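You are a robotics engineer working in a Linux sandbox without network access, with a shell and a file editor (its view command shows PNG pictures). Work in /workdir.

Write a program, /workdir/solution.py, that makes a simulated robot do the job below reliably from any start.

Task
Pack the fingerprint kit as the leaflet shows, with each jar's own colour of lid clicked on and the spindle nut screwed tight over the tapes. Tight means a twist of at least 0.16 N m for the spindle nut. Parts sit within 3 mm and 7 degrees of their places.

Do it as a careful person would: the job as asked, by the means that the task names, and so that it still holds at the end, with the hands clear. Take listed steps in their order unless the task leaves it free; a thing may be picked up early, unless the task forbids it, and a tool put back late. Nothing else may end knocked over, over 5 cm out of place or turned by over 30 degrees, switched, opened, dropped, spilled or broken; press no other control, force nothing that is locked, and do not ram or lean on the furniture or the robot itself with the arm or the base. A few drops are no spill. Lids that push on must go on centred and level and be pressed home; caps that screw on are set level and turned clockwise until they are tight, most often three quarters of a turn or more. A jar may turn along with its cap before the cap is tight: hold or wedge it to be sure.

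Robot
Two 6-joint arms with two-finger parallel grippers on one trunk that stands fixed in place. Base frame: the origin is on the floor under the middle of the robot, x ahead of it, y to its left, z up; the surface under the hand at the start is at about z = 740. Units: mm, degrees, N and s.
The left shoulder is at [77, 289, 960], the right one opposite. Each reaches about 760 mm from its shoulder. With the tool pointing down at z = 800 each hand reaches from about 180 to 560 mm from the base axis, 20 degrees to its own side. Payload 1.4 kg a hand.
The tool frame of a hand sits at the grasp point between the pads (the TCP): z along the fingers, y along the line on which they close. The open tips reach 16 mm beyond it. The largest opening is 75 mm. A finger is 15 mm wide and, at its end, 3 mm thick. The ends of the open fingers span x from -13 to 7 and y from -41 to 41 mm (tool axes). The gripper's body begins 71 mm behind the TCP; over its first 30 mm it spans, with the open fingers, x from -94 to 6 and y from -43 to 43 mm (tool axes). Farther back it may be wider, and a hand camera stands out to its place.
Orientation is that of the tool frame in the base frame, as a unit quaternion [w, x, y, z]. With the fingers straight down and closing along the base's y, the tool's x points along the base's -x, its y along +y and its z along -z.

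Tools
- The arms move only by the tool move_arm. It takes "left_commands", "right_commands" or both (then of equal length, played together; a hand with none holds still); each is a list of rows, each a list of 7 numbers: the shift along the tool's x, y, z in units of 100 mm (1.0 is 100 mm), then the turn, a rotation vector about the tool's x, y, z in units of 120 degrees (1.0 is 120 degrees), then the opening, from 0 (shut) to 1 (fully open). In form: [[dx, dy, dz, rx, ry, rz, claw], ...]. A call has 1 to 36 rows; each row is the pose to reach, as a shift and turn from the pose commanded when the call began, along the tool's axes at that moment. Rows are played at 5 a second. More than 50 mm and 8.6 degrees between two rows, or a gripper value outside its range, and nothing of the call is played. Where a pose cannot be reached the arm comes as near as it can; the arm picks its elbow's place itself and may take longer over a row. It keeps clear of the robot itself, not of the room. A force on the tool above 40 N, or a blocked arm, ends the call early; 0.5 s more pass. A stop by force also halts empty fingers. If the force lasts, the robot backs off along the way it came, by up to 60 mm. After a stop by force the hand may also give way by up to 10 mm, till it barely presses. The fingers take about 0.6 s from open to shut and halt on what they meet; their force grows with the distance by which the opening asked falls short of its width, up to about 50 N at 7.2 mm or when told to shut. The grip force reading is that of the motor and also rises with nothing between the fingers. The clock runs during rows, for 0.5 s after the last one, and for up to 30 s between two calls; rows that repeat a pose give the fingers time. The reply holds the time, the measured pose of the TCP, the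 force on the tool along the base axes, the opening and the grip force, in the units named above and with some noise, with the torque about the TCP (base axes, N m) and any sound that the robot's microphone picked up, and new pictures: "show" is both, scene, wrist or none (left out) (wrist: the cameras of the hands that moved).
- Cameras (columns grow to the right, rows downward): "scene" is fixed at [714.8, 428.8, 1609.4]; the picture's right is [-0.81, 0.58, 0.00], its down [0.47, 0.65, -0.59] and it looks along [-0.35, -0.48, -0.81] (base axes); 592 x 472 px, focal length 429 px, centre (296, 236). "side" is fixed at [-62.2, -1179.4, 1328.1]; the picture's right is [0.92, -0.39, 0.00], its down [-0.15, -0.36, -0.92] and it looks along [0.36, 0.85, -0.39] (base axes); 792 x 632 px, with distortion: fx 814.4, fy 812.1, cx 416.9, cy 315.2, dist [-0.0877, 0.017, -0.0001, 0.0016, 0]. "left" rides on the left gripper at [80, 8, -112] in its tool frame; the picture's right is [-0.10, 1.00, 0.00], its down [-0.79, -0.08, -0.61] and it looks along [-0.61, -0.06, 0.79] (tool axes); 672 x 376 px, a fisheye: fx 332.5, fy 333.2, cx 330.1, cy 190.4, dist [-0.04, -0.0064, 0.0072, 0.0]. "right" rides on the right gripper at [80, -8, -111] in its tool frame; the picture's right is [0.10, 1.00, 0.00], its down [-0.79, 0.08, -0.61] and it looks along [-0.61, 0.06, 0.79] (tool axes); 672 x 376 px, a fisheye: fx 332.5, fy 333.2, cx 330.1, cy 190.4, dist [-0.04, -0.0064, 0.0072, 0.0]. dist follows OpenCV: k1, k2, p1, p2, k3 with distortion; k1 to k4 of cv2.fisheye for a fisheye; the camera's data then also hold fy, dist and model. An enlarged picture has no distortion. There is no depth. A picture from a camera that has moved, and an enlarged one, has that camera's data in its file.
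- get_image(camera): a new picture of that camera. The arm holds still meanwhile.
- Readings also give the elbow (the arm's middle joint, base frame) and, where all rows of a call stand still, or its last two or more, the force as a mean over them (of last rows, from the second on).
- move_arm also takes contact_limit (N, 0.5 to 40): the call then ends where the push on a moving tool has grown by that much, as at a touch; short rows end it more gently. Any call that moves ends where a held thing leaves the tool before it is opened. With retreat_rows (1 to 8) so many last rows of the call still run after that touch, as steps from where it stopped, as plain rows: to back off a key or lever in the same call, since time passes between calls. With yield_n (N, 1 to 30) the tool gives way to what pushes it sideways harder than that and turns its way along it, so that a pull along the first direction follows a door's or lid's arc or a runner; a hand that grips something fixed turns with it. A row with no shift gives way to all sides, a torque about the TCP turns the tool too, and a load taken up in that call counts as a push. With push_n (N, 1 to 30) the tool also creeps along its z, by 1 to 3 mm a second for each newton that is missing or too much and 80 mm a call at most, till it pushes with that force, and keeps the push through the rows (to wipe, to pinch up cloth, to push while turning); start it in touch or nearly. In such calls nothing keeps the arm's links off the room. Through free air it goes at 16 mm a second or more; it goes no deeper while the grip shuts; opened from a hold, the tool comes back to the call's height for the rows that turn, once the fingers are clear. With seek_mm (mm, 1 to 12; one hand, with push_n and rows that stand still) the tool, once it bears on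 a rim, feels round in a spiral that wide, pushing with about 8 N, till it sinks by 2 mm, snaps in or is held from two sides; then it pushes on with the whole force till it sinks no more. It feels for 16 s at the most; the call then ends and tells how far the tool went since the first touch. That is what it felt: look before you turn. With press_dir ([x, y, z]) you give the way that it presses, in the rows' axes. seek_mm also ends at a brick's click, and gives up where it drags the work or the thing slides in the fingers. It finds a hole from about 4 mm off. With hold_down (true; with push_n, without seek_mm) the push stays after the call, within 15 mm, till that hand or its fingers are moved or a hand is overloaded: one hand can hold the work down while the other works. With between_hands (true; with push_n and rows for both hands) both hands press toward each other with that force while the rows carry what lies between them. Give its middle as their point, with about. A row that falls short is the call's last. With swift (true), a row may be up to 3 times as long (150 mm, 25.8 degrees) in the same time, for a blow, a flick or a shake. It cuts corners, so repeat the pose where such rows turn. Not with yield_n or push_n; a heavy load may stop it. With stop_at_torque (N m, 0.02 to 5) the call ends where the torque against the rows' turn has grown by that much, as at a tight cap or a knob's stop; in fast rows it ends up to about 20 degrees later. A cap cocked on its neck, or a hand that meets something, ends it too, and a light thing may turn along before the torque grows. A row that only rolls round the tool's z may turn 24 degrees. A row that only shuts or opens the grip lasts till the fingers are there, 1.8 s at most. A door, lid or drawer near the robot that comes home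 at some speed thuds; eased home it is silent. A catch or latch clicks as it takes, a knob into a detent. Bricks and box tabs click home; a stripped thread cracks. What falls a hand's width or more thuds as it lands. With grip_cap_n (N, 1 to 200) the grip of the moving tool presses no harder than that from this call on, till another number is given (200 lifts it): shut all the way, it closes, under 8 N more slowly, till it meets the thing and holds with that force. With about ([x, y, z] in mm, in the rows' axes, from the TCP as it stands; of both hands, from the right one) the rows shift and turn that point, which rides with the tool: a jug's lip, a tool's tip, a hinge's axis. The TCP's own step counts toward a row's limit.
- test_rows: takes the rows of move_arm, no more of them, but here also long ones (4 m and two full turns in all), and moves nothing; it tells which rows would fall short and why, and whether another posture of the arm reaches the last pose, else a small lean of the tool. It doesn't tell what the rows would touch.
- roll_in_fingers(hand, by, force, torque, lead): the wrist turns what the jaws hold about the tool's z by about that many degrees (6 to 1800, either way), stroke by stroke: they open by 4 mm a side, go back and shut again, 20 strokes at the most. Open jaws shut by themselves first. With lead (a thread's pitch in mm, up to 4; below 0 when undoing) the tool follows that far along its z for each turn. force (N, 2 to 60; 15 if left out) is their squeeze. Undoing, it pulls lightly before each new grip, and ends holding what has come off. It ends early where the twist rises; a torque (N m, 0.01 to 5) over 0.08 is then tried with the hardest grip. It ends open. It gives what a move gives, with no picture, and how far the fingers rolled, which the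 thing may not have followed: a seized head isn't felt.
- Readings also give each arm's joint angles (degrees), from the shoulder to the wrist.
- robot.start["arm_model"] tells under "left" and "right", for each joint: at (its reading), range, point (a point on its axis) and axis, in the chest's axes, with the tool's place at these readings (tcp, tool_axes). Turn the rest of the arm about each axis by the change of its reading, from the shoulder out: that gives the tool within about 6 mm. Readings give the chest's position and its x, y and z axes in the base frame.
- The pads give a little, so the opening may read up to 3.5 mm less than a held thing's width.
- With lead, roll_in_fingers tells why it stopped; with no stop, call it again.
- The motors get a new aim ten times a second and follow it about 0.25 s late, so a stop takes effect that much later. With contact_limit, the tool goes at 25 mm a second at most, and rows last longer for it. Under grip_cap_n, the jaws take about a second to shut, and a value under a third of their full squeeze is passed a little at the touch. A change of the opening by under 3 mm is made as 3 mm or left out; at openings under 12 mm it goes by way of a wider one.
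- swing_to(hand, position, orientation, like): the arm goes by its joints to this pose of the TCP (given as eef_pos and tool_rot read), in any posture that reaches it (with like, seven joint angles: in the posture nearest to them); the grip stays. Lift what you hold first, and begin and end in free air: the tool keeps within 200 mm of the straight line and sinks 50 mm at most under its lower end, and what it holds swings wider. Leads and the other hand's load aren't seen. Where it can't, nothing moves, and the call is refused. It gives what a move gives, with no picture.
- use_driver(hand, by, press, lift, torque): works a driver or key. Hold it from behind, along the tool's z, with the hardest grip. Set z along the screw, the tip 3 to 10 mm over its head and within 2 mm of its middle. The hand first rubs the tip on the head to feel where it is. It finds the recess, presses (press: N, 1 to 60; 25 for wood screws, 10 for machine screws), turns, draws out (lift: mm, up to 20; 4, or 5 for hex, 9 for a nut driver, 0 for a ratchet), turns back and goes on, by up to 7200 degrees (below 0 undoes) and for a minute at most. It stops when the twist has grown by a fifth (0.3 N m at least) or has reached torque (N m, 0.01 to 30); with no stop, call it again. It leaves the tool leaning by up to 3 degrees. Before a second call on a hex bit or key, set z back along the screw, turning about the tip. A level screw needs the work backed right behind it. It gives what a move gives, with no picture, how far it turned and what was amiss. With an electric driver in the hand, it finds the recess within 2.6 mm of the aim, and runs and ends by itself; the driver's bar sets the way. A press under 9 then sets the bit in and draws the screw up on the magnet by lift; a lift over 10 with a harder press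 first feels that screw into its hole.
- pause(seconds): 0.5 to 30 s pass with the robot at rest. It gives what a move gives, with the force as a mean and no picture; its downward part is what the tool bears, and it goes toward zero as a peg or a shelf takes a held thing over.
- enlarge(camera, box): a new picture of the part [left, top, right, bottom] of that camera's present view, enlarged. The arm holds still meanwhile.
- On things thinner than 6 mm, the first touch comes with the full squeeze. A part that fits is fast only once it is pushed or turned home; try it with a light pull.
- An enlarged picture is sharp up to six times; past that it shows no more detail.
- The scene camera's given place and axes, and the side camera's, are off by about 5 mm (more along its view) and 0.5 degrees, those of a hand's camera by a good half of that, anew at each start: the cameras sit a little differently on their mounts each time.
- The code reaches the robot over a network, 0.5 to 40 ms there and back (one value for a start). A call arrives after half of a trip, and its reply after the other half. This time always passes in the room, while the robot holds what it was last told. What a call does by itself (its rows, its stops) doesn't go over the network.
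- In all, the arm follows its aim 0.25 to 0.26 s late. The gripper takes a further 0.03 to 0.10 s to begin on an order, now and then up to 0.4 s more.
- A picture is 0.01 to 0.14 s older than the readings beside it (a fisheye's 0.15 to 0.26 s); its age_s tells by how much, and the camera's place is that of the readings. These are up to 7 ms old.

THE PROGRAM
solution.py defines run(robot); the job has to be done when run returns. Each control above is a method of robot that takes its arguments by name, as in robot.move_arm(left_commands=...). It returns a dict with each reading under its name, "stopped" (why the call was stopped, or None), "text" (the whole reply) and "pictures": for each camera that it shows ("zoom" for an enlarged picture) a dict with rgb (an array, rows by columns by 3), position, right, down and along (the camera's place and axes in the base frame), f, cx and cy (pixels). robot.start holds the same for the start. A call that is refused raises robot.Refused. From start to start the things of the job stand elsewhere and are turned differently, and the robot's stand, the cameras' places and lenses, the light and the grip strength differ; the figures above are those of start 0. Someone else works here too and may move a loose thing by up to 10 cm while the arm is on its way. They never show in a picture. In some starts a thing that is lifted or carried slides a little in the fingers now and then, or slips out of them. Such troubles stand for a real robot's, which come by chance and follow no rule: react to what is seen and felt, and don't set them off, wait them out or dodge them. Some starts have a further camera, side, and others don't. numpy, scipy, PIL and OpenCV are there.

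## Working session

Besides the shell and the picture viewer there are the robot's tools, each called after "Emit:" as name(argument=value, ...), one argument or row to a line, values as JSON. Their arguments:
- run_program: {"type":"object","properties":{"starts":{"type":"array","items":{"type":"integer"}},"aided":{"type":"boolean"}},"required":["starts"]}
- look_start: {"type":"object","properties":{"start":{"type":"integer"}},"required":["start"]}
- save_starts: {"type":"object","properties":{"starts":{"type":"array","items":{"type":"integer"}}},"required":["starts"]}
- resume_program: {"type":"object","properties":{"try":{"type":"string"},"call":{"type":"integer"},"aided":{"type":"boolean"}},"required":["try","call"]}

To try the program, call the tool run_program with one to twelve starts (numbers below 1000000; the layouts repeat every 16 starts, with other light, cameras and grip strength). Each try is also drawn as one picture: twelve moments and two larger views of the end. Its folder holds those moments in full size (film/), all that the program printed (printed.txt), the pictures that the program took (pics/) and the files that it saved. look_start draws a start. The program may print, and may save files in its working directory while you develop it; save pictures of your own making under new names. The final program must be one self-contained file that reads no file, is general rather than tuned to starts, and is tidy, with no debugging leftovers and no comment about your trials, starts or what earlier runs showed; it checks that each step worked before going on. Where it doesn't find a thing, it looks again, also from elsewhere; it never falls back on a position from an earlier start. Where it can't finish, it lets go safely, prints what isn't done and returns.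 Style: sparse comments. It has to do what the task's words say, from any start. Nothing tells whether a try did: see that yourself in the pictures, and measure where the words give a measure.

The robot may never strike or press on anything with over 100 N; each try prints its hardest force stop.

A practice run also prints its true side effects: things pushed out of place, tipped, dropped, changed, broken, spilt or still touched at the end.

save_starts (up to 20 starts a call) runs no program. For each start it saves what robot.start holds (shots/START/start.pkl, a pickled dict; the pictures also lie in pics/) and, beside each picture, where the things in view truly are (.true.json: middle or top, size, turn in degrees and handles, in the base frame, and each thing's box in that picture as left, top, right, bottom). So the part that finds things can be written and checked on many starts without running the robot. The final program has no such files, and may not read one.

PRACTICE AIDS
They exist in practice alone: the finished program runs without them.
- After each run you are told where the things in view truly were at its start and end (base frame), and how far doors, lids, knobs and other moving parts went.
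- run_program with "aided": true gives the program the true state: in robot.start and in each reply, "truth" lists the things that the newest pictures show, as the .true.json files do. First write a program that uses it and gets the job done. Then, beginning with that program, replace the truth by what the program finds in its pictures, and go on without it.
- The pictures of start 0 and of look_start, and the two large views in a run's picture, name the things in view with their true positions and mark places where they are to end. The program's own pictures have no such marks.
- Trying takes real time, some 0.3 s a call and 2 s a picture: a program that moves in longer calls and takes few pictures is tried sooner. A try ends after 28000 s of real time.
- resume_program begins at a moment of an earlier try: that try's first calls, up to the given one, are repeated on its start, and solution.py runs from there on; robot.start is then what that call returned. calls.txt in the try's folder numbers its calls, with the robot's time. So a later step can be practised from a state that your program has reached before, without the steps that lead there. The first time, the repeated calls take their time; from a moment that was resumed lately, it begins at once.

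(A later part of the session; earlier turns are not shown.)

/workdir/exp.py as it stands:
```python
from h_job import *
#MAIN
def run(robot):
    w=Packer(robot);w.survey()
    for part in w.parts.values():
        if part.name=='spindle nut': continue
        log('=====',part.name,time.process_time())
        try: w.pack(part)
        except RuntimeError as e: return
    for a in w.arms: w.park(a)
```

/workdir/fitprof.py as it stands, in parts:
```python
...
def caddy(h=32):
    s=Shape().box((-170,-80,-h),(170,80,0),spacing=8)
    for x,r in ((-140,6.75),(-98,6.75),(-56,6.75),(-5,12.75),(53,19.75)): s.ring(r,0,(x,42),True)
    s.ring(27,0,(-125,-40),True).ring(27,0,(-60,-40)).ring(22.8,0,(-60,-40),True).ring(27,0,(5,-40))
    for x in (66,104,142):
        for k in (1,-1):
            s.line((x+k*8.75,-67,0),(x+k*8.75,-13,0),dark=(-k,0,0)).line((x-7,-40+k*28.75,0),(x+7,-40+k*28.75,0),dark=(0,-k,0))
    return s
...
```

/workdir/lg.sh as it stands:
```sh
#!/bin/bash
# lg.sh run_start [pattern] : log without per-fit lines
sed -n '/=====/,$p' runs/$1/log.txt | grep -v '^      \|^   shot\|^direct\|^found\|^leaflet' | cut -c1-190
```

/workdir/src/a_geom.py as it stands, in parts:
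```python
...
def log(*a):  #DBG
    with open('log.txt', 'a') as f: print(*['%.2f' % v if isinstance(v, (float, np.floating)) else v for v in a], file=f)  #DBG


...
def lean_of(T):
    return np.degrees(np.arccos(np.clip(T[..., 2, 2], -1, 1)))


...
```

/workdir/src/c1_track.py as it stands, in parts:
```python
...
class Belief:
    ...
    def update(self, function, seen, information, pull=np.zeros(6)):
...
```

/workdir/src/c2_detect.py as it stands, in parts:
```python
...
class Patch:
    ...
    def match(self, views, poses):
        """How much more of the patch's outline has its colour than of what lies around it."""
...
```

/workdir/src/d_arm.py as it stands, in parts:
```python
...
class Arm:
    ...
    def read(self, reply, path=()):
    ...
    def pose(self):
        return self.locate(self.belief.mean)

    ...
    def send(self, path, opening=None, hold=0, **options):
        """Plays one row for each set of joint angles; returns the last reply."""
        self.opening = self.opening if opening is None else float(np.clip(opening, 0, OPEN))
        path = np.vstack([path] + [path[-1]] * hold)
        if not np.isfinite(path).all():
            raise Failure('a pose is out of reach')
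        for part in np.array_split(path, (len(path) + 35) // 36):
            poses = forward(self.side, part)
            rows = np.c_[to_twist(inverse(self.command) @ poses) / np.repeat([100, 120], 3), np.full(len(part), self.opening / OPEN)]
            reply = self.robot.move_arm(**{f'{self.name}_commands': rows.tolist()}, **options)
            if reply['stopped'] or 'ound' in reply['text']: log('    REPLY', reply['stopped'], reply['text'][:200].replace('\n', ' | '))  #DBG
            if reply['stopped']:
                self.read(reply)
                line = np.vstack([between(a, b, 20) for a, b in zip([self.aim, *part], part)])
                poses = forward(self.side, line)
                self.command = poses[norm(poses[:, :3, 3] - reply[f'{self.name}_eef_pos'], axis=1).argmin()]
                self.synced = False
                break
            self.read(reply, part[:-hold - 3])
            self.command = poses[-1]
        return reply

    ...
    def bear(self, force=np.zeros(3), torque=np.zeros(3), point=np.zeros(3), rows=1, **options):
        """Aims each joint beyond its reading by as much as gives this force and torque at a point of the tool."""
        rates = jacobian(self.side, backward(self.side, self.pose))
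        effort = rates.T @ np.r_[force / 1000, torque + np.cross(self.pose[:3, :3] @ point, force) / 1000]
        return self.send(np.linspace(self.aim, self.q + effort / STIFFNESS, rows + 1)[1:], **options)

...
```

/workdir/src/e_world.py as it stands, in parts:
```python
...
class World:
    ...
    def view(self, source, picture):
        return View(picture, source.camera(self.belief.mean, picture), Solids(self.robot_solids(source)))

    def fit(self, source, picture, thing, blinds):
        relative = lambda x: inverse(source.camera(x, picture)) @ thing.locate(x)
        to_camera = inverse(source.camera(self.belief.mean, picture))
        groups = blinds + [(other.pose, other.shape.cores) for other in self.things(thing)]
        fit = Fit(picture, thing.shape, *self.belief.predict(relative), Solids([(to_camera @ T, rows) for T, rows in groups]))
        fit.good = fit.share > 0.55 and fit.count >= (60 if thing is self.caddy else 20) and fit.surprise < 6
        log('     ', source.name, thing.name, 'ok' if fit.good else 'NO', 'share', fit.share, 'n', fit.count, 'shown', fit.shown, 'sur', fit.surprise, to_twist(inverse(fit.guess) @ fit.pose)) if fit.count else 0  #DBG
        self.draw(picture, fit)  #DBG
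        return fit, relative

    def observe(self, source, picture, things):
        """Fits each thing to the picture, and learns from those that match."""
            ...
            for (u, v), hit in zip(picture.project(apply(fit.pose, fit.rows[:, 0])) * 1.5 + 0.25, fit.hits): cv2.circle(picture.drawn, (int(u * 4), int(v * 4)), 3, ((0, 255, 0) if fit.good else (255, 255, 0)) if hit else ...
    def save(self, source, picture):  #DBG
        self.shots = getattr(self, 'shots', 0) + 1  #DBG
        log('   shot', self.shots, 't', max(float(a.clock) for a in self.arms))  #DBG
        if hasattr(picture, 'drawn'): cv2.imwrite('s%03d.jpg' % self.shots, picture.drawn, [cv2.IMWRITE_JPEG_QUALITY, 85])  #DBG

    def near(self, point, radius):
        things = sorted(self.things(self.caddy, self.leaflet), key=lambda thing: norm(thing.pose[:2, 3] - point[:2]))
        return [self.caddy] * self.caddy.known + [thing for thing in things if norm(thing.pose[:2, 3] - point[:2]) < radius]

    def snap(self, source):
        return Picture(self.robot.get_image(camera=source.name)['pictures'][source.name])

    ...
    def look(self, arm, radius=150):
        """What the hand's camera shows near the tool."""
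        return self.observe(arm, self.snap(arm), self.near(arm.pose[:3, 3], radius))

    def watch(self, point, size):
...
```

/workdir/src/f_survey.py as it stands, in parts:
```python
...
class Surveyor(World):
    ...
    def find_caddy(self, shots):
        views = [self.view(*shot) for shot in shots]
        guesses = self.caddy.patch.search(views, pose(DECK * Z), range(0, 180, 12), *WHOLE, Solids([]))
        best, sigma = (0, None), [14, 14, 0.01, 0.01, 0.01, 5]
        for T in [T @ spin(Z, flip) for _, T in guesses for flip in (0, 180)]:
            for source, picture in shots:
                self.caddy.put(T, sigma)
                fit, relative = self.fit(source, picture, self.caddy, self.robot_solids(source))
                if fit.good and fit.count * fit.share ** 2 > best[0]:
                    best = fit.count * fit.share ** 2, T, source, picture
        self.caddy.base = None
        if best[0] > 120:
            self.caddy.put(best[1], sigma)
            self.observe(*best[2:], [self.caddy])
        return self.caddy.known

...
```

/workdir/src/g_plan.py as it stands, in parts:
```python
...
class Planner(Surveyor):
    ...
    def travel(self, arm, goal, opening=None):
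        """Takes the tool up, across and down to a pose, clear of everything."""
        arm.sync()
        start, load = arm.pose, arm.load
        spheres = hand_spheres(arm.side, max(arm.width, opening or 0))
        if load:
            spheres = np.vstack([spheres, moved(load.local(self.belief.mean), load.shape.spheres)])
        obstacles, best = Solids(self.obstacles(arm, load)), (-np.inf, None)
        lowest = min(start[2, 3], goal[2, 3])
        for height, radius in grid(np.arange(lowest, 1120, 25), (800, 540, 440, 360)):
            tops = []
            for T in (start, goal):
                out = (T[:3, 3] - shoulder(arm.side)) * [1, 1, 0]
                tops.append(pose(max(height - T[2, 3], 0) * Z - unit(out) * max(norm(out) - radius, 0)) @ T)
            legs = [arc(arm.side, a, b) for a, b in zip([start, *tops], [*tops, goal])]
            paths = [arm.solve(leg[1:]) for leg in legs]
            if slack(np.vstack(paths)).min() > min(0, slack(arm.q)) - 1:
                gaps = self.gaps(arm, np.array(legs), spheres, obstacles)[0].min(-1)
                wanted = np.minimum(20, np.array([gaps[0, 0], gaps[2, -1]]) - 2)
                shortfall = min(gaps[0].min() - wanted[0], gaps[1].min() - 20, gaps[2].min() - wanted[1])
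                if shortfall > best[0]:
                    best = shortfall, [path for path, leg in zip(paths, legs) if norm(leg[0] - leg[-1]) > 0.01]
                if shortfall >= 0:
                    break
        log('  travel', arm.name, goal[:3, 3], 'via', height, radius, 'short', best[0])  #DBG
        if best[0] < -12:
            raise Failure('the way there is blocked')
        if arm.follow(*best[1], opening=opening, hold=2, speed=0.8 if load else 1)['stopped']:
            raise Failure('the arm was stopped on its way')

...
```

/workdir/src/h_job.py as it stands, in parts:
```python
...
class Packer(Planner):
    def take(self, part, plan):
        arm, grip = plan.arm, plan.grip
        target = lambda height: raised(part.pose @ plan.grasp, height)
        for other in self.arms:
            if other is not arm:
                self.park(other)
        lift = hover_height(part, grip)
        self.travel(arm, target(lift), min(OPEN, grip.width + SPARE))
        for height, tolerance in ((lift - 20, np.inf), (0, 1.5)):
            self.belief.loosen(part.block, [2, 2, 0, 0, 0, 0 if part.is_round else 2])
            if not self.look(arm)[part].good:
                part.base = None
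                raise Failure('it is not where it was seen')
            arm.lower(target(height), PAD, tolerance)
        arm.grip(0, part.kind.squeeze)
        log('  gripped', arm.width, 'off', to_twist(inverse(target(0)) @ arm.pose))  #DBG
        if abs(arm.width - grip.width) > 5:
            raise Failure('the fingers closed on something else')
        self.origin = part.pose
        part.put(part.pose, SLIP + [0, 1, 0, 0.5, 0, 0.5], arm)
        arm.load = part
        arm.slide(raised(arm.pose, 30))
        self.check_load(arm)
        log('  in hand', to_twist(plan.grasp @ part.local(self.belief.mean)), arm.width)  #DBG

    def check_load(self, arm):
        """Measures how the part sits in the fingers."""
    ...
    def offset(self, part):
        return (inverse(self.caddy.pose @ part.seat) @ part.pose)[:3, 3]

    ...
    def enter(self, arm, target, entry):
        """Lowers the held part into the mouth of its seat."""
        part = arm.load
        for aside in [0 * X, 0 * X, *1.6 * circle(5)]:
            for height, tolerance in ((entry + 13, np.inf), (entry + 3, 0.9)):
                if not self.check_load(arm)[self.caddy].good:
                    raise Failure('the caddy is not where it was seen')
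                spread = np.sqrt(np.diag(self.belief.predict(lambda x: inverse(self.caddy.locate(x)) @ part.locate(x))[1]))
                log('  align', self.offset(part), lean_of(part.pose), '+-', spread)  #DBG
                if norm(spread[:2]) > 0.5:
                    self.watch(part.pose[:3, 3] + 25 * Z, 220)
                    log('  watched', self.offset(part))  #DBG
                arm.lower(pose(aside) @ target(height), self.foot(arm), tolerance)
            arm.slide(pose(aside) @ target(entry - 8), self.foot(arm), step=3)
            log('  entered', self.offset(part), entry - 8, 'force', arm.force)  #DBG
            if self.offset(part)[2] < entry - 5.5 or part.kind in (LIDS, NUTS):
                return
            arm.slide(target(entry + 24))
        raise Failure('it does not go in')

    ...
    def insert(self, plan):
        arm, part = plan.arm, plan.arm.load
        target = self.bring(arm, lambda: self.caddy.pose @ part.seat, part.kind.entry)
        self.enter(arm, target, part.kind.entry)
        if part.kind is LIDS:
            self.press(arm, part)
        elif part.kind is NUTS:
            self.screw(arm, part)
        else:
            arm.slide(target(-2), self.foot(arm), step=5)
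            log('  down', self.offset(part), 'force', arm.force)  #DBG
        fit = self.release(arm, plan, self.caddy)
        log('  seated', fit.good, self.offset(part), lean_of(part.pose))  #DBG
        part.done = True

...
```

```bash
cd /workdir && ./lg.sh 018_start0; grep -n -A12 '===== black jar' runs/018_start0/log.txt | cut -c1-150; tail -12 runs/018_start0/log.txt | cut -c1-150
```

```text
===== black jar 36.52
plan black jar 2.55 right Grip(width=42, tips=25, heading=None) pitch 5.00 heading 60.00 site None q [68.97 61.71 53.51 54.55 88.96  7.  ]
  travel right [242.74 143.84 831.96] via 831.96 800.00 short 13.87
FAILURE black jar it is not where it was seen
  travel right [ 209.39 -397.98 1039.5 ] via 863.34 800.00 short 18.00
plan black jar 2.55 right Grip(width=42, tips=25, heading=None) pitch 5.00 heading 60.00 site None q [68.61 62.32 52.34 54.7  89.08  7.09]
  travel right [243.52 144.73 832.36] via 832.36 800.00 short 14.73
FAILURE black jar it is not where it was seen
  travel right [ 209.86 -396.76 1037.51] via 860.42 800.00 short 18.00
plan black jar 2.55 right Grip(width=42, tips=25, heading=None) pitch 5.00 heading 60.00 site None q [68.61 62.27 52.46 54.56 89.09  7.07]
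  travel right [243.45 144.8  832.36] via 832.36 800.00 short 14.66
    lower [-1.58 -0.85 -4.17] dq [ 0.07  0.03  5.16 -4.95  0.    0.  ] err [-0.11 -0.32 -0.29  0.4  -0.02 -0.19]
    lower [-0.54 -0.9   0.18] dq [ 0.01  1.28  3.54 -5.17  0.    0.  ] err [ 0.11  0.19 -0.37  0.1  -0.02 -0.03]
  gripped 41.00 off [ 0.49 -0.   -0.84 -0.11  0.03  0.18]
  in hand [-0.39  0.1  -0.31  1.47 -0.87  0.17] 41.00
  bring 1 0.93 46.84 [ 48.92  23.03 120.56  28.13  88.68   0.29]
  travel right [260.38 -85.69 839.65] via 860.40 800.00 short 2.00
  align [ 1.33  0.12 45.85] 0.34 +- [0.15 0.21 0.29 0.23 0.19 1.07]
    lower [ 1.15 -0.1  -0.34] dq [ 0.18  1.44  1.47 -2.79  0.    0.  ] err [ 0.04 -0.03 -0.03  0.23 -0.05 -0.13]
  align [ 1.24 -0.15 32.53] 0.42 +- [0.16 0.2  0.28 0.22 0.19 1.14]
    lower [ 0.81 -0.07 -0.79] dq [ 0.19  1.26  0.86 -1.92  0.    0.  ] err [ 0.03 -0.19  0.04  0.17  0.07 -0.02]
  entered [ 0.02 -0.12 11.74] 12 force [-1.2  0.   2. ]
  down [-0.91 -1.26 -0.63] force [-1.  -0.7  8. ]
  seated True [-1.15 -1.07 -1.84] 1.73
===== white jar 68.11
plan white jar 2.62 left Grip(width=42, tips=25, heading=None) pitch -5.00 heading 12.00 site None q [-9.95 39.85 99.15 47.52 90.59  5.09]
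  travel right [ 207.66 -394.82 1037.31] via 841.35 800.00 short 10.28
  travel left [378.76 353.59 831.84] via 831.84 800.00 short 16.36
    lower [-2.65 -0.14 -0.64] dq [ 0.35  2.3   1.5  -3.28  0.    0.  ] err [ 0.13  0.29 -0.57  0.57 -0.01 -0.1 ]
    lower [-0.87  0.13 -0.94] dq [ 0.25  3.97  1.31 -5.22  0.    0.  ] err [ 0.15 -0.03 -0.18  0.18  0.11 -0.1 ]
  gripped 41.00 off [ 0.91  0.13  1.02 -0.07  0.11 -0.31]
  in hand [ 0.69  0.14  1.08 -0.07  0.01 -0.3 ] 41.00
  bring 1 2.21 5.31 [48.65 63.8  50.25 70.59 86.46 56.15]
  travel left [324.4  -81.01 837.94] via 883.33 360.00 short 0.89
  align [ 2.91  1.02 47.26] 0.65 +- [0.14 0.1  0.27 0.15 0.16 1.07]
    lower [-1.64  1.87 -0.67] dq [ 0.35  0.68  1.96 -2.35  0.    0.  ] err [ 0.02  0.16 -0.53  0.3   0.04 -0.1 ]
  align [-0.9   1.48 31.83] 0.42 +- [0.13 0.1  0.24 0.14 0.16 1.14]
    lower [-0.56  0.54 -1.03] dq [ 0.01  0.57  0.86 -1.68  0.    0.  ] err [-0.02 -0.37  0.44 -0.35  0.01 -0.01]
  entered [-0.07 -0.1  11.41] 12 force [ 1.8 -2.   0.9]
  down [ 0.24 -0.48 -2.26] force [-1.   2.2  1.5]
  seated True [ 0.38 -0.95 -2.45] 0.25
===== red jar 70.21
plan red jar 2.91 left Grip(width=42, tips=25, heading=None) pitch 10.00 heading -12.00 site None q [ 2.88 63.56 51.63 56.69 89.14 -6.25]
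  travel left [553.36 274.89 831.85] via 1106.85 360.00 short -9.81
    lower [1.42 3.13 1.67] dq [ 0.36  0.74  3.44 -4.5   0.    0.  ] err [ 0.11 -0.15  0.36 -0.2  -0.04  0.14]
    lower [-1.09 -0.49 -2.34] dq [ 0.21  1.86  4.03 -5.61  0.    0.  ] err [-0.06  0.04 -0.56  0.38  0.04 -0.02]
  gripped 41.00 off [ 1.78 -0.7   2.54 -0.3   0.19  0.13]
  in hand [ 0.64 -0.19  2.91 -0.18 -0.09  0.07] 41.00
  bring 1 6.77 -55.06 [48.45 63.84 48.53 59.15 89.39 -4.12]
  travel left [387.94 -74.89 836.8 ] via 955.25 440.00 short 0.02
  align [-3.62 -2.69 48.28] 0.49 +- [0.16 0.11 0.22 0.14 0.17 1.07]
    lower [-2.14 -0.72  0.12] dq [-0.5  -0.33  4.12 -4.03  0.    0.  ] err [-0.01 -0.17  0.42 -0.49 -0.07 -0.11]
  align [-1.41  0.02 32.13] 0.55 +- [0.16 0.11 0.2  0.14 0.16 1.14]
    lower [-1.32  0.17 -0.92] dq [-0.12 -0.09  2.26 -2.53  0.    0.  ] err [-0.1   0.06 -0.15  0.01  0.01  0.01]
    lower [-0.77  1.72 -1.32] dq [ 0.09 -0.01  1.78 -1.63  0.    0.  ] err [-0.02  0.06 -0.42  0.37 -0.02 -0.05]
    lower [-1.46  1.78 -1.3 ] dq [ 0.02  0.03  2.52 -1.84  0.    0.  ] err [ 0.01  0.08 -0.39  0.24 -0.01  0.05]
    lower [-0.62  1.36  2.43] dq [ 0.03  0.13  0.89 -1.1   0.    0.  ] err [ 0.1  -0.09  0.44 -0.51 -0.02 -0.04]
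  entered [ 0.71 -0.29 13.19] 12 force [-2.7  4.6  1.4]
  down [-0.89  1.56 -2.12] force [ 0.6 -0.1  1.3]
  seated True [-0.3   0.15 -1.74] 0.32
===== black lid 72.75
plan black lid 11.90 left Grip(width=44.8, tips=2.5, heading=None) pitch -5.00 heading 48.00 site None q [ -1.48  37.43 110.36  37.48  87.06  49.1 ]
  travel left [370.35 265.8  800.29] via 875.29 360.00 short 0.60
    lower [1.26 1.29 0.04] dq [ 0.21  3.09  1.42 -4.21  0.    0.  ] err [ 0.05 -0.07  0.22 -0.01 -0.08 -0.13]
    lower [-0.37  1.22 -1.07] dq [ 0.31  3.33  1.03 -4.09  0.    0.  ] err [ 0.11 -0.05 -0.17  0.27  0.04 -0.04]
  gripped 42.80 off [-0.79  1.1   1.05 -0.34 -0.41  0.44]
  in hand [-0.64  0.26  1.55 -0.38  0.75  0.43] 42.80
  bring 1 0.14 -61.42 [61.77 62.01 50.46 73.46 90.19  2.75]
  travel left [259.08 -88.33 840.95] via 885.18 360.00 short 2.00
  align [-2.22 -0.6  38.57] 1.12 +- [0.14 0.12 0.27 0.37 0.32 1.07]
    lower [-1.21  1.24 -1.6 ] dq [ 0.27  0.12  3.25 -3.67  1.18 -0.67] err [-0.02 -0.01 -0.32  0.27  0.04 -0.  ]
  align [-0.73  1.26 20.32] 0.17 +- [0.16 0.14 0.28 0.39 0.33 1.14]
    lower [ 0.68 -0.95  1.66] dq [-0.02  1.1  -0.43 -0.54  0.    0.  ] err [ 0.03 -0.16  0.57 -0.34 -0.07 -0.03]
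    lower [ 0.42 -0.57  3.77] dq [-0.02  0.33  1.04 -1.31  0.    0.  ] err [ 0.09  0.19  0.37 -0.15  0.03  0.11]
    lower [ 0.22 -0.03  2.82] dq [ 0.03  0.43  1.45 -1.63  0.    0.  ] err [ 0.07  0.06  0.16 -0.04  0.07  0.03]
    lower [-0.66  1.74 -1.53] dq [ 0.03  0.35  0.34 -0.82  0.    0.  ] err [-0.01 -0.44 -0.01  0.01  0.    0.06]
  entered [0.27 0.1  0.54] 2 force [ 1.  -1.2  1. ]
  press 12 [ 0.02 -0.18 -1.97] 0.19 [ 0.9 -1.3  8.6] [-0.07 -0.01 -0.01]
  press 24 [-0.45  0.92 -5.1 ] 0.43 [ 2.1 -3.1 22.3] [-0.07  0.    0.03]
  press 33 [-1.57  3.38 -9.36] 1.14 [ 1.5 -1.7 29.8] [-0.23  0.    0.02]
FAILURE black lid it is not to be seen in the hand
252:===== black jar 36.52
253-direct 2.55
254-plan black jar 2.55 right Grip(width=42, tips=25, heading=None) pitch 5.00 heading 60.00 site None q [68.97 61.71 53.51 54.55 88.96  7.  ]
255-  travel right [242.74 143.84 831.96] via 831.96 800.00 short 13.87
256-      right caddy ok share 0.89 n 112 shown 0.18 sur 2.15 [ 2.51  0.8  -0.26  0.3  -0.14 -0.25]
257-      right black jar NO share 0.50 n 77 shown 1.00 sur 0.64 [-0.46 -0.59 -0.45 -0.08 -0.04  0.02]
258-      right white lid ok share 0.81 n 47 shown 0.77 sur 1.64 [ 0.63 -0.19 -0.6  -0.03 -0.08 -0.  ]
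259-   shot 36 t 107.60
260-FAILURE black jar it is not where it was seen
261-  travel right [ 209.39 -397.98 1039.5 ] via 863.34 800.00 short 18.00
262-      scene caddy ok share 0.85 n 591 shown 1.00 sur 0.19 [-0.01 -0.01 -0.01 -0.   -0.    0.  ]
263-   shot 37 t 115.70
264-      scene caddy ok share 0.85 n 589 shown 1.00 sur 0.18 [-0.01 -0.01 -0.01 -0.   -0.    0.  ]
  press 33 [-1.57  3.38 -9.36] 1.14 [ 1.5 -1.7 29.8] [-0.23  0.    0.02]
      left caddy NO share 0.22 n 80 shown 0.55 sur 1.75 [-0.27  0.81 -1.06  0.14  0.1   0.06]
      left black lid NO share 0.46 n 19 shown 0.56 sur 3.78 [-1.5  -1.06 -4.54  1.72 -1.22 -0.06]
      left black jar NO share 0.12 n 9 shown 0.48 sur 0.34 [ 0.1  -0.16  0.2  -0.03 -0.02 -0.  ]
      left white jar NO share 0.45 n 24 shown 0.36 sur 1.56 [-0.34 -0.65 -0.4  -0.1   0.05 -0.04]
   shot 119 t 416.00
      left caddy NO share 0.21 n 78 shown 0.55 sur 1.57 [-0.22  0.75 -0.95  0.14  0.1   0.04]
      left black lid NO share 0.54 n 36 shown 0.56 sur 3.71 [-8.29 -7.34  8.56 -3.31  1.65 -0.23]
      left black jar NO share 0.12 n 9 shown 0.48 sur 0.37 [ 0.16 -0.1   0.21 -0.02 -0.03  0.  ]
      left white jar NO share 0.42 n 22 shown 0.36 sur 1.33 [-0.17 -0.66 -0.28 -0.13  0.01 -0.03]
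   shot 120 t 416.00
FAILURE black lid it is not to be seen in the hand
```

```bash
cd /workdir && cat mont.py | head -20; cat > sh.py <<'E'
import sys,cv2,numpy as np
# sh.py run cols shot... : montage of overlay pictures
run,cols=sys.argv[1],int(sys.argv[2]);ims=[]
for n in sys.argv[3:]:
    im=cv2.imread('runs/%s/s%03d.jpg'%(run,int(n)))
    if im is None: continue
    if im.shape[1]==1008: im=im[:470,180:830]
    else: im=cv2.resize(im,None,fx=470/im.shape[0],fy=470/im.shape[0],interpolation=cv2.INTER_AREA);im=np.pad(im,((0,0),(0,max(0,650-im.shape[1])),(0,0)))[:470,:650]
    im=im.copy();cv2.putText(im,n,(5,20),0,0.7,(0,255,255),2);ims.append(im)
while len(ims)%cols: ims.append(0*ims[0])
cv2.imwrite('v/m.png',np.vstack([np.hstack(ims[i:i+cols]) for i in range(0,len(ims),cols)]))
E
python3 sh.py 018_start0 2 36 118 119 120
```

```text
import cv2,numpy as np,sys,pickle
def mont(ims,cols,w=None):
    h=max(i.shape[0] for i in ims); w=max(i.shape[1] for i in ims)
    rows=(len(ims)+cols-1)//cols
    o=np.zeros((rows*h,cols*w,3),np.uint8)
    for k,i in enumerate(ims):
        o[(k//cols)*h:(k//cols)*h+i.shape[0],(k%cols)*w:(k%cols)*w+i.shape[1]]=i
    return o
if __name__=='__main__':
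  for g in range(4):
    ims=[]
    for s in range(g*4,g*4+4):
        st=pickle.load(open(f'shots/{s}/start.pkl','rb'))
        im=st['pictures']['scene']['rgb'][:,:,::-1].copy()
        cv2.putText(im,str(s),(10,30),0,1,(0,255,255),2)
        ims.append(im)
        print(s,list(st['pictures']),st['pictures']['scene']['position'],st['pictures']['scene']['rgb'].shape,st['pictures']['scene']['f'],st['pictures']['scene'].get('model'),st['left_eef_pos'],st['right_eef_pos'],st['chest position'])
    cv2.imwrite(f'v/scene{g}.png',mont(ims,2))
```

View /workdir/v/m.png

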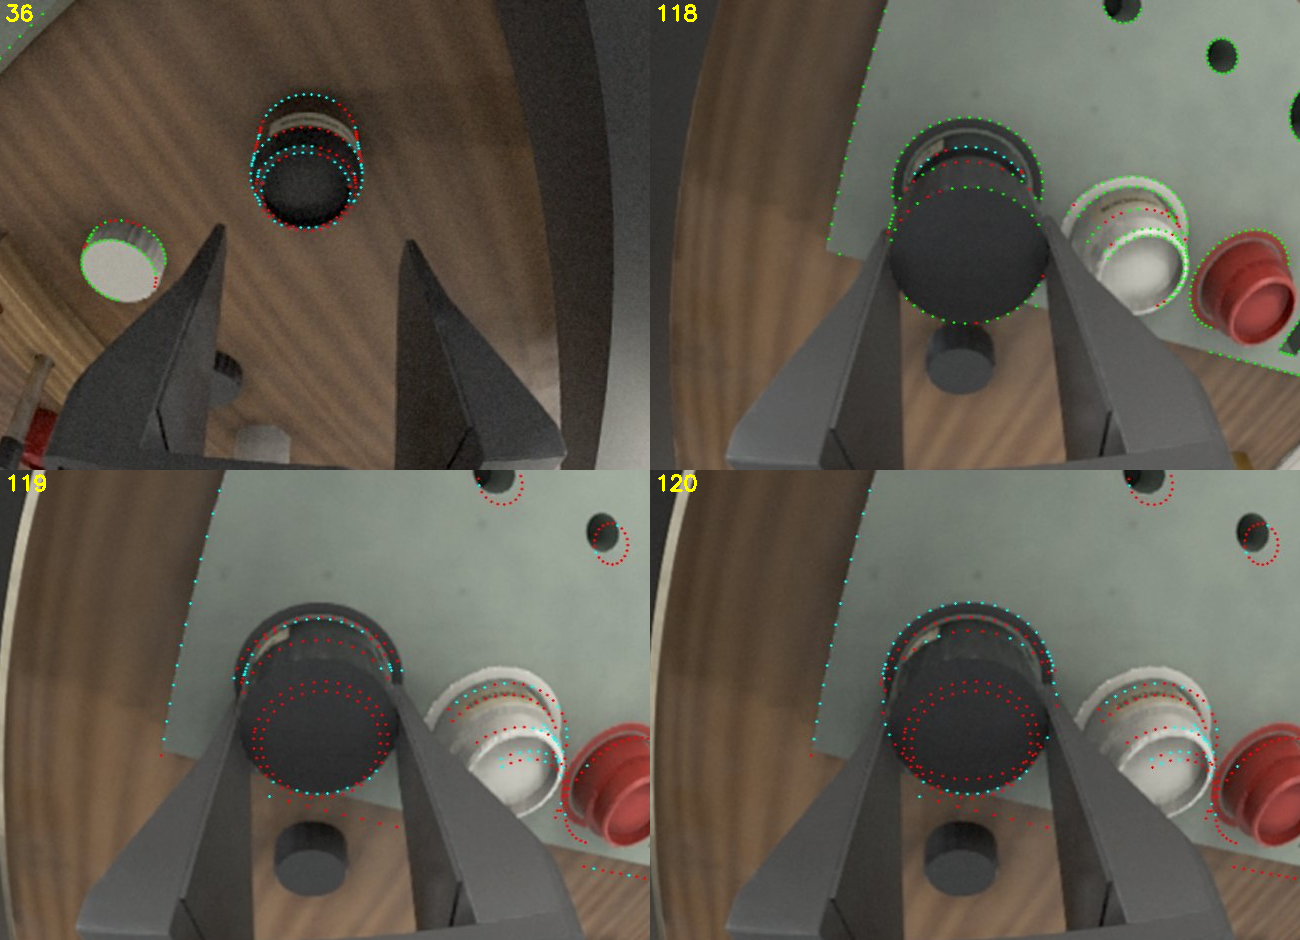

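```bash
cd /workdir && python3 - <<'E'
s=open('src/e_world.py').read()
s=s.replace("fit.good = fit.share > 0.55 and fit.count >= (60 if thing is self.caddy else 20) and fit.surprise < 6",
"fit.good = fit.share > 0.36 + 0.05 * fit.surprise and fit.surprise < 6 and fit.count >= 20\n        if thing is self.caddy:\n            fit.good &= fit.share > 0.55 and fit.count >= 60")
s=s.replace("""        return self.observe(arm, self.snap(arm), self.near(arm.pose[:3, 3], radius))
""","""        arm.picture = self.snap(arm)
        return self.observe(arm, arm.picture, self.near(arm.pose[:3, 3], radius))

    def shows(self, arm, part):
        \"\"\"Whether the hand's last picture has the part's colour at its place.\"\"\"
        score = part.patch.match([self.view(arm, arm.picture)], part.pose[None])[0]
        log('  colour', score)  #DBG
        return score > 0.12
""")
open('src/e_world.py','w').write(s)
s=open('src/d_arm.py').read()
s=s.replace("if reply['stopped'] or 'ound' in reply['text']: log('    REPLY', reply['stopped'], reply['text'][:200].replace('\\n', ' | '))  #DBG",
"extra = {k: v for k, v in reply.items() if v and not k.startswith(('left_', 'right_', 'chest', 'clock', 'pictures', 'text'))}; lines = [l for l in reply['text'].split('\\n') if not l.startswith(('left_', 'right_', 'chest', 'clock'))]  #DBG\n            if extra or lines: log('    REPLY', extra, lines)  #DBG")
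open('src/d_arm.py','w').write(s)
s=open('src/f_survey.py').read()
s=s.replace("[14, 14, 0.01, 0.01, 0.01, 5]","[14, 14, 2, 0.01, 0.01, 5]")
open('src/f_survey.py','w').write(s)
s=open('src/g_plan.py').read()
s=s.replace("""        log('  travel', arm.name, goal[:3, 3], 'via', height, radius, 'short', best[0])  #DBG
""","""        log('  travel', arm.name, goal[:3, 3], 'via', height, radius, 'short', best[0])  #DBG
        if best[0] < -2: self.dump(arm.name, goal, opening)  #DBG
""")
open('src/g_plan.py','w').write(s)
s=open('src/e_world.py').read()
s=s.replace("    def save(self, source, picture):  #DBG","""    def dump(self, *args):  #DBG
        robots = [self.robot] + [a.robot for a in self.arms]; self.robot = self.arms[0].robot = self.arms[1].robot = None  #DBG
        def state(o): return {k: v for k, v in vars(o).items() if isinstance(v, (np.ndarray, float, bool, int, type(None)))}  #DBG
        things = [self.caddy, *self.parts.values(), *self.racks, self.leaflet]  #DBG
        name = lambda o: o and o.name  #DBG
        pickle.dump(dict(args=args, belief=state(self.belief), world=state(self), arms=[(state(a), name(a.load)) for a in self.arms], things=[(state(t), name(t.parent)) for t in things]), open('d%03d.pkl' % self.shots, 'wb'))  #DBG
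        self.robot, self.arms[0].robot, self.arms[1].robot = robots  #DBG
    def restore(self, file):  #DBG
        d = pickle.load(open(file, 'rb')); things = [self.caddy, *self.parts.values(), *self.racks, self.leaflet]; by = {o.name: o for o in things + self.arms}  #DBG
        vars(self.belief).update(d['belief']); vars(self).update({k: v for k, v in d['world'].items() if k != 'robot'})  #DBG
        for a, (st, load) in zip(self.arms, d['arms']): st.pop('robot', 0); vars(a).update(st); a.load = by.get(load)  #DBG
        for t, (st, parent) in zip(things, d['things']): vars(t).update(st); t.parent = by.get(parent)  #DBG
        return d['args']  #DBG
    def save(self, source, picture):  #DBG""")
open('src/e_world.py','w').write(s)
s=open('src/h_job.py').read()
s=s.replace("if not self.look(arm)[part].good:","if not (self.look(arm)[part].good and self.shows(arm, part)):")
s=s.replace("(entry + 3, 0.9)","(entry + 3, 1.5)")
s=s.replace("""        self.check_load(arm)
        log('  pressed'""","""        arm.bear(rows=3, hold=2)
        log('  eased', self.offset(part), lean_of(part.pose), arm.force, arm.torque)  #DBG
        self.check_load(arm)
        log('  pressed'""")
s=s.replace("log('  seated', fit.good, self.offset(part), lean_of(part.pose))","log('  seated', fit.good, self.offset(part), lean_of(part.pose), 'caddy', self.caddy.pose[:3, 3])")
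open('src/h_job.py','w').write(s)
s=open('exp.py').read()
s=s.replace("time.process_time())","time.process_time());w.dump()")
open('exp.py','w').write(s)
E
./mk.sh src/[a-h]*.py exp.py
```

```text
(no output)
```

Emit:
run_program(
  starts=[0,1],
)

```text
start 0: the program ran to its end; ended at 117 s after 53 calls; force stops 0; side effects: fk jar black is still touched; picture: runs/019_start0/film.png
truly, at the start (base frame, mm): kit caddy middle [383.0, -36.0, 788.0], turned 5.0 degrees; powder jar middle [244.0, 143.0, 763.0], turned -52.0 degrees; powder jar middle [378.0, 354.0, 763.0], turned -165.0 degrees; powder jar middle [554.0, 276.0, 763.0], turned 99.0 degrees; powder brush middle [454.0, 245.0, 813.0], turned -94.0 degrees; powder brush middle [447.0, 141.0, 813.0], turned -94.0 degrees; magnetic wand middle [451.0, 193.0, 797.0], turned -94.0 degrees; card pack middle [407.0, -379.0, 781.0], turned -120.0 degrees; card pack middle [383.0, -421.0, 781.0], turned -120.0 degrees; ink box middle [431.0, -337.0, 781.0], turned -120.0 degrees; ultraviolet torch middle [553.0, -347.0, 783.0], turned 137.0 degrees; brass loupe middle [547.0, -223.0, 762.0], turned -136.0 degrees; lifting tape roll middle [271.0, -316.0, 752.0], turned 0.0 degrees; lifting tape roll middle [232.0, -424.0, 752.0], turned -110.0 degrees; jar lid middle [370.0, 265.0, 747.0], turned 87.0 degrees; jar lid middle [360.0, 162.0, 747.0], turned -32.0 degrees
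truly, at the end (base frame, mm): kit caddy middle [383.0, -36.0, 788.0], turned 5.0 degrees; powder jar middle [243.0, 145.0, 790.0], turned -52.0 degrees; powder jar middle [378.0, 354.0, 763.0], turned -165.0 degrees; powder jar middle [554.0, 276.0, 763.0], turned 99.0 degrees; powder brush middle [454.0, 245.0, 813.0], turned -94.0 degrees; powder brush middle [447.0, 141.0, 813.0], turned -94.0 degrees; magnetic wand middle [451.0, 193.0, 797.0], turned -94.0 degrees; card pack middle [407.0, -379.0, 781.0], turned -120.0 degrees; card pack middle [383.0, -421.0, 781.0], turned -120.0 degrees; ink box middle [431.0, -337.0, 781.0], turned -120.0 degrees; ultraviolet torch middle [553.0, -347.0, 783.0], turned 137.0 degrees; brass loupe middle [547.0, -223.0, 762.0], turned -136.0 degrees; lifting tape roll middle [271.0, -316.0, 752.0], turned 0.0 degrees; lifting tape roll middle [232.0, -424.0, 752.0], turned -110.0 degrees; jar lid middle [370.0, 265.0, 747.0], turned 87.0 degrees; jar lid middle [360.0, 162.0, 747.0], turned -32.0 degrees
black jar: it is not to be seen in the hand

start 1: the program ran to its end; ended at 121 s after 56 calls; force stops 0; side effects: fk jar black is still touched; picture: runs/019_start1/film.png
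truly, at the start (base frame, mm): kit caddy middle [486.0, 30.0, 788.0], turned -174.0 degrees; powder jar middle [376.0, 467.0, 763.0], turned 107.0 degrees; powder jar middle [467.0, 210.0, 763.0], turned 123.0 degrees; powder jar middle [324.0, 242.0, 763.0], turned -171.0 degrees; powder brush middle [546.0, 406.0, 813.0], turned -94.0 degrees; powder brush middle [539.0, 302.0, 813.0], turned -94.0 degrees; magnetic wand middle [542.0, 354.0, 797.0], turned -94.0 degrees; card pack middle [633.0, -242.0, 781.0], turned -86.0 degrees; card pack middle [636.0, -290.0, 781.0], turned -86.0 degrees; ink box middle [630.0, -194.0, 781.0], turned -86.0 degrees; ultraviolet torch middle [445.0, -322.0, 783.0], turned 72.0 degrees; brass loupe middle [473.0, -153.0, 762.0], turned -148.0 degrees; lifting tape roll middle [517.0, -280.0, 752.0], turned 11.0 degrees; lifting tape roll middle [295.0, -235.0, 752.0], turned 72.0 degrees; jar lid middle [700.0, 295.0, 747.0], turned 161.0 degrees; jar lid middle [405.0, 326.0, 747.0], turned 49.0 degrees
truly, at the end (base frame, mm): kit caddy middle [486.0, 30.0, 788.0], turned -174.0 degrees; powder jar middle [603.0, 84.0, 810.0], turned 47.0 degrees; powder jar middle [467.0, 210.0, 763.0], turned 123.0 degrees; powder jar middle [324.0, 242.0, 763.0], turned -171.0 degrees; powder brush middle [546.0, 406.0, 813.0], turned -94.0 degrees; powder brush middle [539.0, 302.0, 813.0], turned -94.0 degrees; magnetic wand middle [542.0, 354.0, 797.0], turned -94.0 degrees; card pack middle [633.0, -242.0, 781.0], turned -86.0 degrees; card pack middle [636.0, -290.0, 781.0], turned -86.0 degrees; ink box middle [630.0, -194.0, 781.0], turned -86.0 degrees; ultraviolet torch middle [445.0, -322.0, 783.0], turned 72.0 degrees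; brass loupe middle [473.0, -153.0, 762.0], turned -148.0 degrees; lifting tape roll middle [517.0, -280.0, 752.0], turned 11.0 degrees; lifting tape roll middle [295.0, -235.0, 752.0], turned 72.0 degrees; jar lid middle [700.0, 295.0, 747.0], turned 161.0 degrees; jar lid middle [405.0, 326.0, 747.0], turned 49.0 degrees
black jar: the caddy is not where it was seen
```

```bash
cd /workdir && for s in 0 1; do sed -n '/=====/,$p' runs/019_start$s/log.txt | cut -c1-330 | tail -32; done; python3 sh.py 019_start0 3 37 38 39; cp v/m.png v/m0.png;  python3 sh.py 019_start1 3 $(ls runs/019_start1 | grep -o 's[0-9]*.jpg' | tail -3 | tr -d 's.jpg'); python3 -c "
import cv2,numpy as np
cv2.imwrite('v/m.png',cv2.resize(np.vstack([cv2.imread('v/m0.png'),cv2.imread('v/m.png')]),None,fx=.8,fy=.8,interpolation=cv2.INTER_AREA))"
```

```text
===== black jar 37.26
direct 2.54
plan black jar 2.54 right Grip(width=42, tips=25, heading=None) pitch -0.00 heading 24.00 site None q [65.93 64.96 48.29 61.4  88.33 40.05]
  travel right [242.8  142.78 831.78] via 831.78 800.00 short 16.39
    REPLY {"right joints allow a turn about the tool's z of": [70.0, -160.0]} ["right joints allow a turn about the tool's z of: [70.0, -160.0]"]
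      right caddy ok share 0.85 n 519 shown 0.88 sur 2.38 [ 1.89 -0.26 -1.26  0.18  0.12 -0.21]
      right black jar ok share 0.52 n 79 shown 1.00 sur 0.50 [ 0.17  0.33  0.23  0.02  0.02 -0.01]
      right white lid ok share 0.85 n 41 shown 0.65 sur 2.91 [ 0.41  0.11  0.53  0.13  0.02 -0.11]
   shot 36 t 109.30
  colour 0.49
    REPLY {"right joints allow a turn about the tool's z of": [70.0, -90.0]} ["right joints allow a turn about the tool's z of: [70.0, -90.0]"]
    lower [-0.49  1.03 -1.9 ] dq [-0.18  0.83  3.31 -4.61  0.    0.  ] err [-0.06 -0.18 -0.12  0.47  0.03 -0.15]
      right caddy ok share 0.84 n 450 shown 0.78 sur 2.70 [ 1.4   1.54  1.29  0.3  -0.4  -0.12]
      right black jar ok share 0.49 n 74 shown 1.00 sur 1.13 [ 0.16  0.45  0.43  0.05  0.04 -0.02]
      right white lid ok share 0.93 n 39 shown 0.57 sur 2.28 [ 0.28  0.12  0.34  0.08  0.01 -0.07]
   shot 37 t 111.50
  colour 0.50
    REPLY {"right joints allow a turn about the tool's z of": [70.0, -70.0]} ["right joints allow a turn about the tool's z of: [70.0, -70.0]"]
    lower [-0.4   0.26 -0.41] dq [-0.12  1.48  3.25 -5.19  0.    0.  ] err [ 0.08 -0.54  0.92 -0.7  -0.01 -0.07]
    REPLY {"right joints allow a turn about the tool's z of": [70.0, -80.0]} ["right joints allow a turn about the tool's z of: [70.0, -80.0]"]
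  gripped 40.30 off [-3.59  4.13 -2.1  -0.23 -0.69 -0.25]
    REPLY {"right joints allow a turn about the tool's z of": [70.0, -160.0]} ["right joints allow a turn about the tool's z of: [70.0, -160.0]"]
      right caddy ok share 0.83 n 434 shown 0.77 sur 3.20 [-0.27  1.31  0.45  0.03 -0.09  0.23]
      right black jar NO share 0.52 n 69 shown 0.87 sur 4.29 [ 2.11  4.76  0.39  2.1  -7.2  -0.34]
   shot 38 t 116.90
      right caddy ok share 0.82 n 432 shown 0.77 sur 1.08 [-0.08  0.06  0.04 -0.03 -0.01  0.03]
      right black jar NO share 0.52 n 74 shown 0.88 sur 3.87 [  5.84   8.59   2.78   7.83 -13.32  -0.6 ]
   shot 39 t 116.90
FAILURE black jar it is not to be seen in the hand
    REPLY {"left joints allow a turn about the tool's z of": [130.0, -110.0]} ["left joints allow a turn about the tool's z of: [130.0, -110.0]"]
      left black jar ok share 0.61 n 92 shown 1.00 sur 1.44 [ 1.36  2.72  0.51  0.04  0.11 -0.  ]
      left white lid ok share 0.90 n 52 shown 0.79 sur 1.20 [ 0.35  1.36 -0.22  0.12  0.    0.07]
   shot 36 t 105.70
  colour 0.52
    REPLY {"left joints allow a turn about the tool's z of": [130.0, -110.0]} ["left joints allow a turn about the tool's z of: [130.0, -110.0]"]
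    lower [-1.73 -1.19 -1.31] dq [-0.31  3.3   1.52 -4.63  0.    0.  ] err [ 0.09 -0.01 -0.22 -0.03  0.11  0.01]
      left black jar ok share 0.61 n 90 shown 1.00 sur 0.75 [-0.97  0.56  0.14 -0.02 -0.06  0.01]
      left white lid ok share 0.86 n 63 shown 1.00 sur 1.18 [ 0.01  0.79 -0.13  0.1  -0.03  0.04]
   shot 37 t 107.60
  colour 0.65
    REPLY {"left joints allow a turn about the tool's z of": [130.0, -110.0]} ["left joints allow a turn about the tool's z of: [130.0, -110.0]"]
    lower [ 0.4  -0.17 -0.49] dq [-0.24  4.97  2.33 -7.65  0.    0.  ] err [-0.15 -0.15  0.06  0.05 -0.21 -0.33]
    REPLY {"left joints allow a turn about the tool's z of": [130.0, -110.0]} ["left joints allow a turn about the tool's z of: [130.0, -110.0]"]
  gripped 41.10 off [ 0.12 -0.83  0.55 -0.16  0.01 -0.62]
    REPLY {"left joints allow a turn about the tool's z of": [130.0, -110.0]} ["left joints allow a turn about the tool's z of: [130.0, -110.0]"]
      left black jar ok share 0.90 n 110 shown 0.87 sur 1.13 [ 0.93 -0.97  0.97  0.13 -0.39 -0.01]
   shot 38 t 113.10
  in hand [ 0.31 -0.31  1.51  0.23 -0.34 -0.65] 41.10
  bring 1 3.79 -23.28 [21.69 67.64 42.71 41.94 88.16 -0.36]
  travel left [600.63  83.16 840.25] via 861.51 360.00 short 2.00
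    REPLY {"left joints allow a turn about the tool's z of": [120.0, -120.0]} ["left joints allow a turn about the tool's z of: [120.0, -120.0]"]
      left caddy ok share 0.94 n 233 shown 0.35 sur 5.02 [-6.49  3.56  2.28  0.34  0.77 -0.23]
      left black jar ok share 0.79 n 105 shown 0.96 sur 4.50 [ 0.33  1.46 -0.03  0.31 -0.29  0.09]
   shot 39 t 119.60
  align [ 5.8  -5.01 42.26] 0.67 +- [0.26 0.19 0.22 0.18 0.21 1.08]
    REPLY {"left joints allow a turn about the tool's z of": [120.0, -120.0]} ["left joints allow a turn about the tool's z of: [120.0, -120.0]"]
    lower [ 0.77 -0.9   0.53] dq [-0.05  2.89 -3.51  0.02 -0.65  0.  ] err [-0.11 -0.88  1.9  -1.05 -0.2   0.09]
      left caddy NO share 0.87 n 213 shown 0.35 sur 6.18 [-1.82  1.99  0.51  0.2   0.24 -0.12]
      left black jar ok share 0.84 n 100 shown 0.84 sur 1.41 [-0.09 -0.46  0.35 -0.11  0.06 -0.03]
   shot 40 t 121.30
FAILURE black jar the caddy is not where it was seen
```

View /workdir/v/m.png

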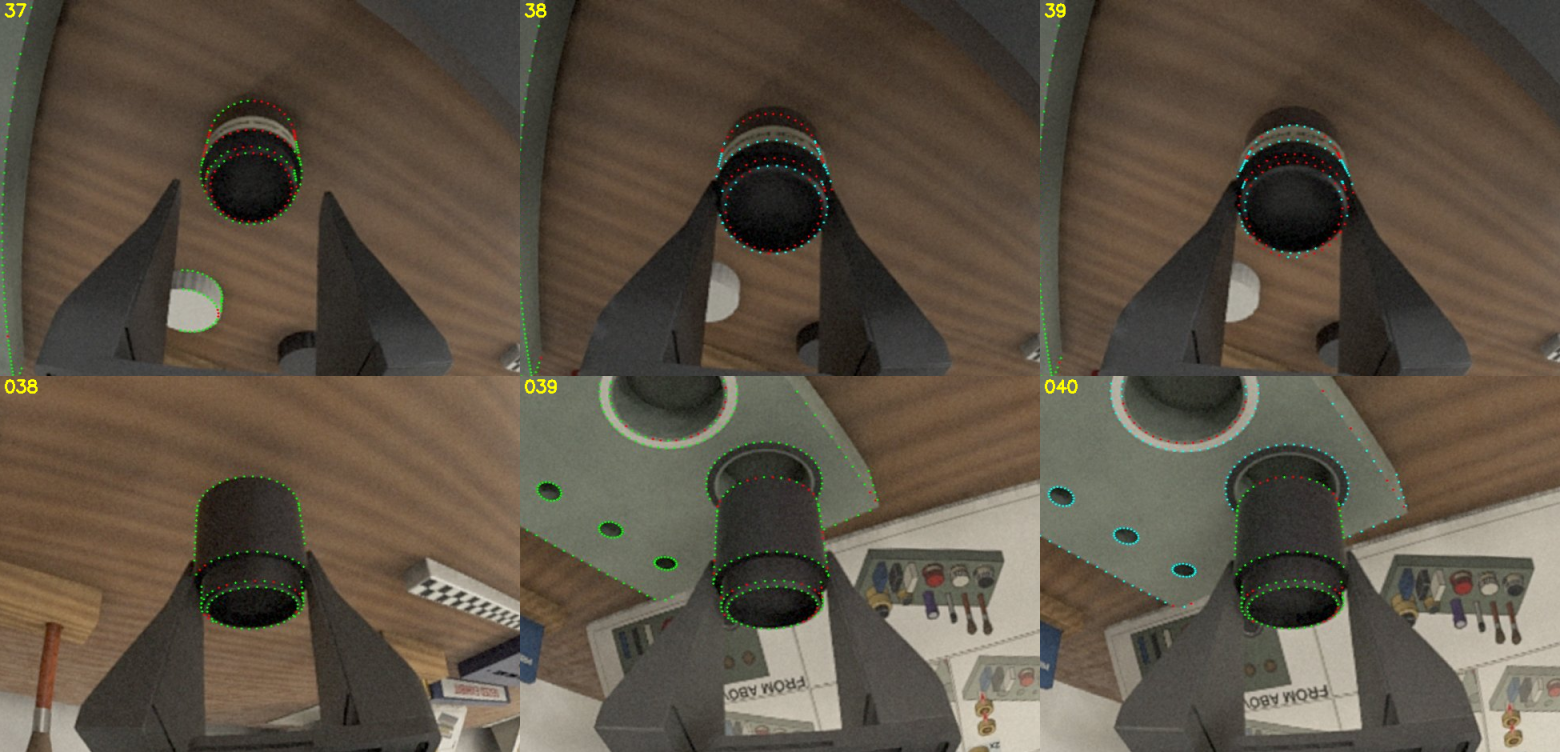

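```bash
cd /workdir && ls runs/018_start0/pics | sed -n '100,160p' | tr '\n' ' '; grep -n "shot\|=====" runs/018_start0/log.txt | sed -n '100,135p' | tr '\n' ' '; python3 sh.py 018_start0 3 97 98 99 105 106 107
```

```text
112_right.png 116_scene.json 116_scene.png 117_side.json 117_side.png 118_zoom.json 118_zoom.png 119_zoom.json 119_zoom.png 120_zoom.json 120_zoom.png 121_zoom.json 121_zoom.png 123_left.json 123_left.png 125_left.json 125_left.png 127_left.json 127_left.png 130_left.json 130_left.png 132_left.json 132_left.png 134_left.json 134_left.png 137_left.json 137_left.png 139_left.json 139_left.png 142_right.json 142_right.png 145_right.json 145_right.png 147_right.json 147_right.png 149_right.json 149_right.png 152_right.json 152_right.png 154_right.json 154_right.png 156_right.json 156_right.png 158_right.json 158_right.png 162_right.json 162_right.png 164_right.json 164_right.png 169_right.json 169_right.png 171_right.json 171_right.png 173_right.json 173_right.png 180_right.json 180_right.png 183_left.json 183_left.png 185_left.json 185_left.png 951:   shot 99 t 294.10 956:   shot 100 t 296.00 963:   shot 101 t 305.30 965:===== white jar 68.11 974:   shot 102 t 312.90 980:   shot 103 t 314.80 986:   shot 104 t 320.10 993:   shot 105 t 326.20 999:   shot 106 t 328.10 1007:   shot 107 t 337.50 1009:===== red jar 70.21 1017:   shot 108 t 341.90 1023:   shot 109 t 343.80 1028:   shot 110 t 349.10 1035:   shot 111 t 355.60 1041:   shot 112 t 357.50 1052:   shot 113 t 375.20 1054:===== black lid 72.75 1064:   shot 114 t 382.90 1072:   shot 115 t 384.80 1077:   shot 116 t 389.90 1085:   shot 117 t 397.60 1092:   shot 118 t 399.60 1106:   shot 119 t 416.00 1111:   shot 120 t 416.00 
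```

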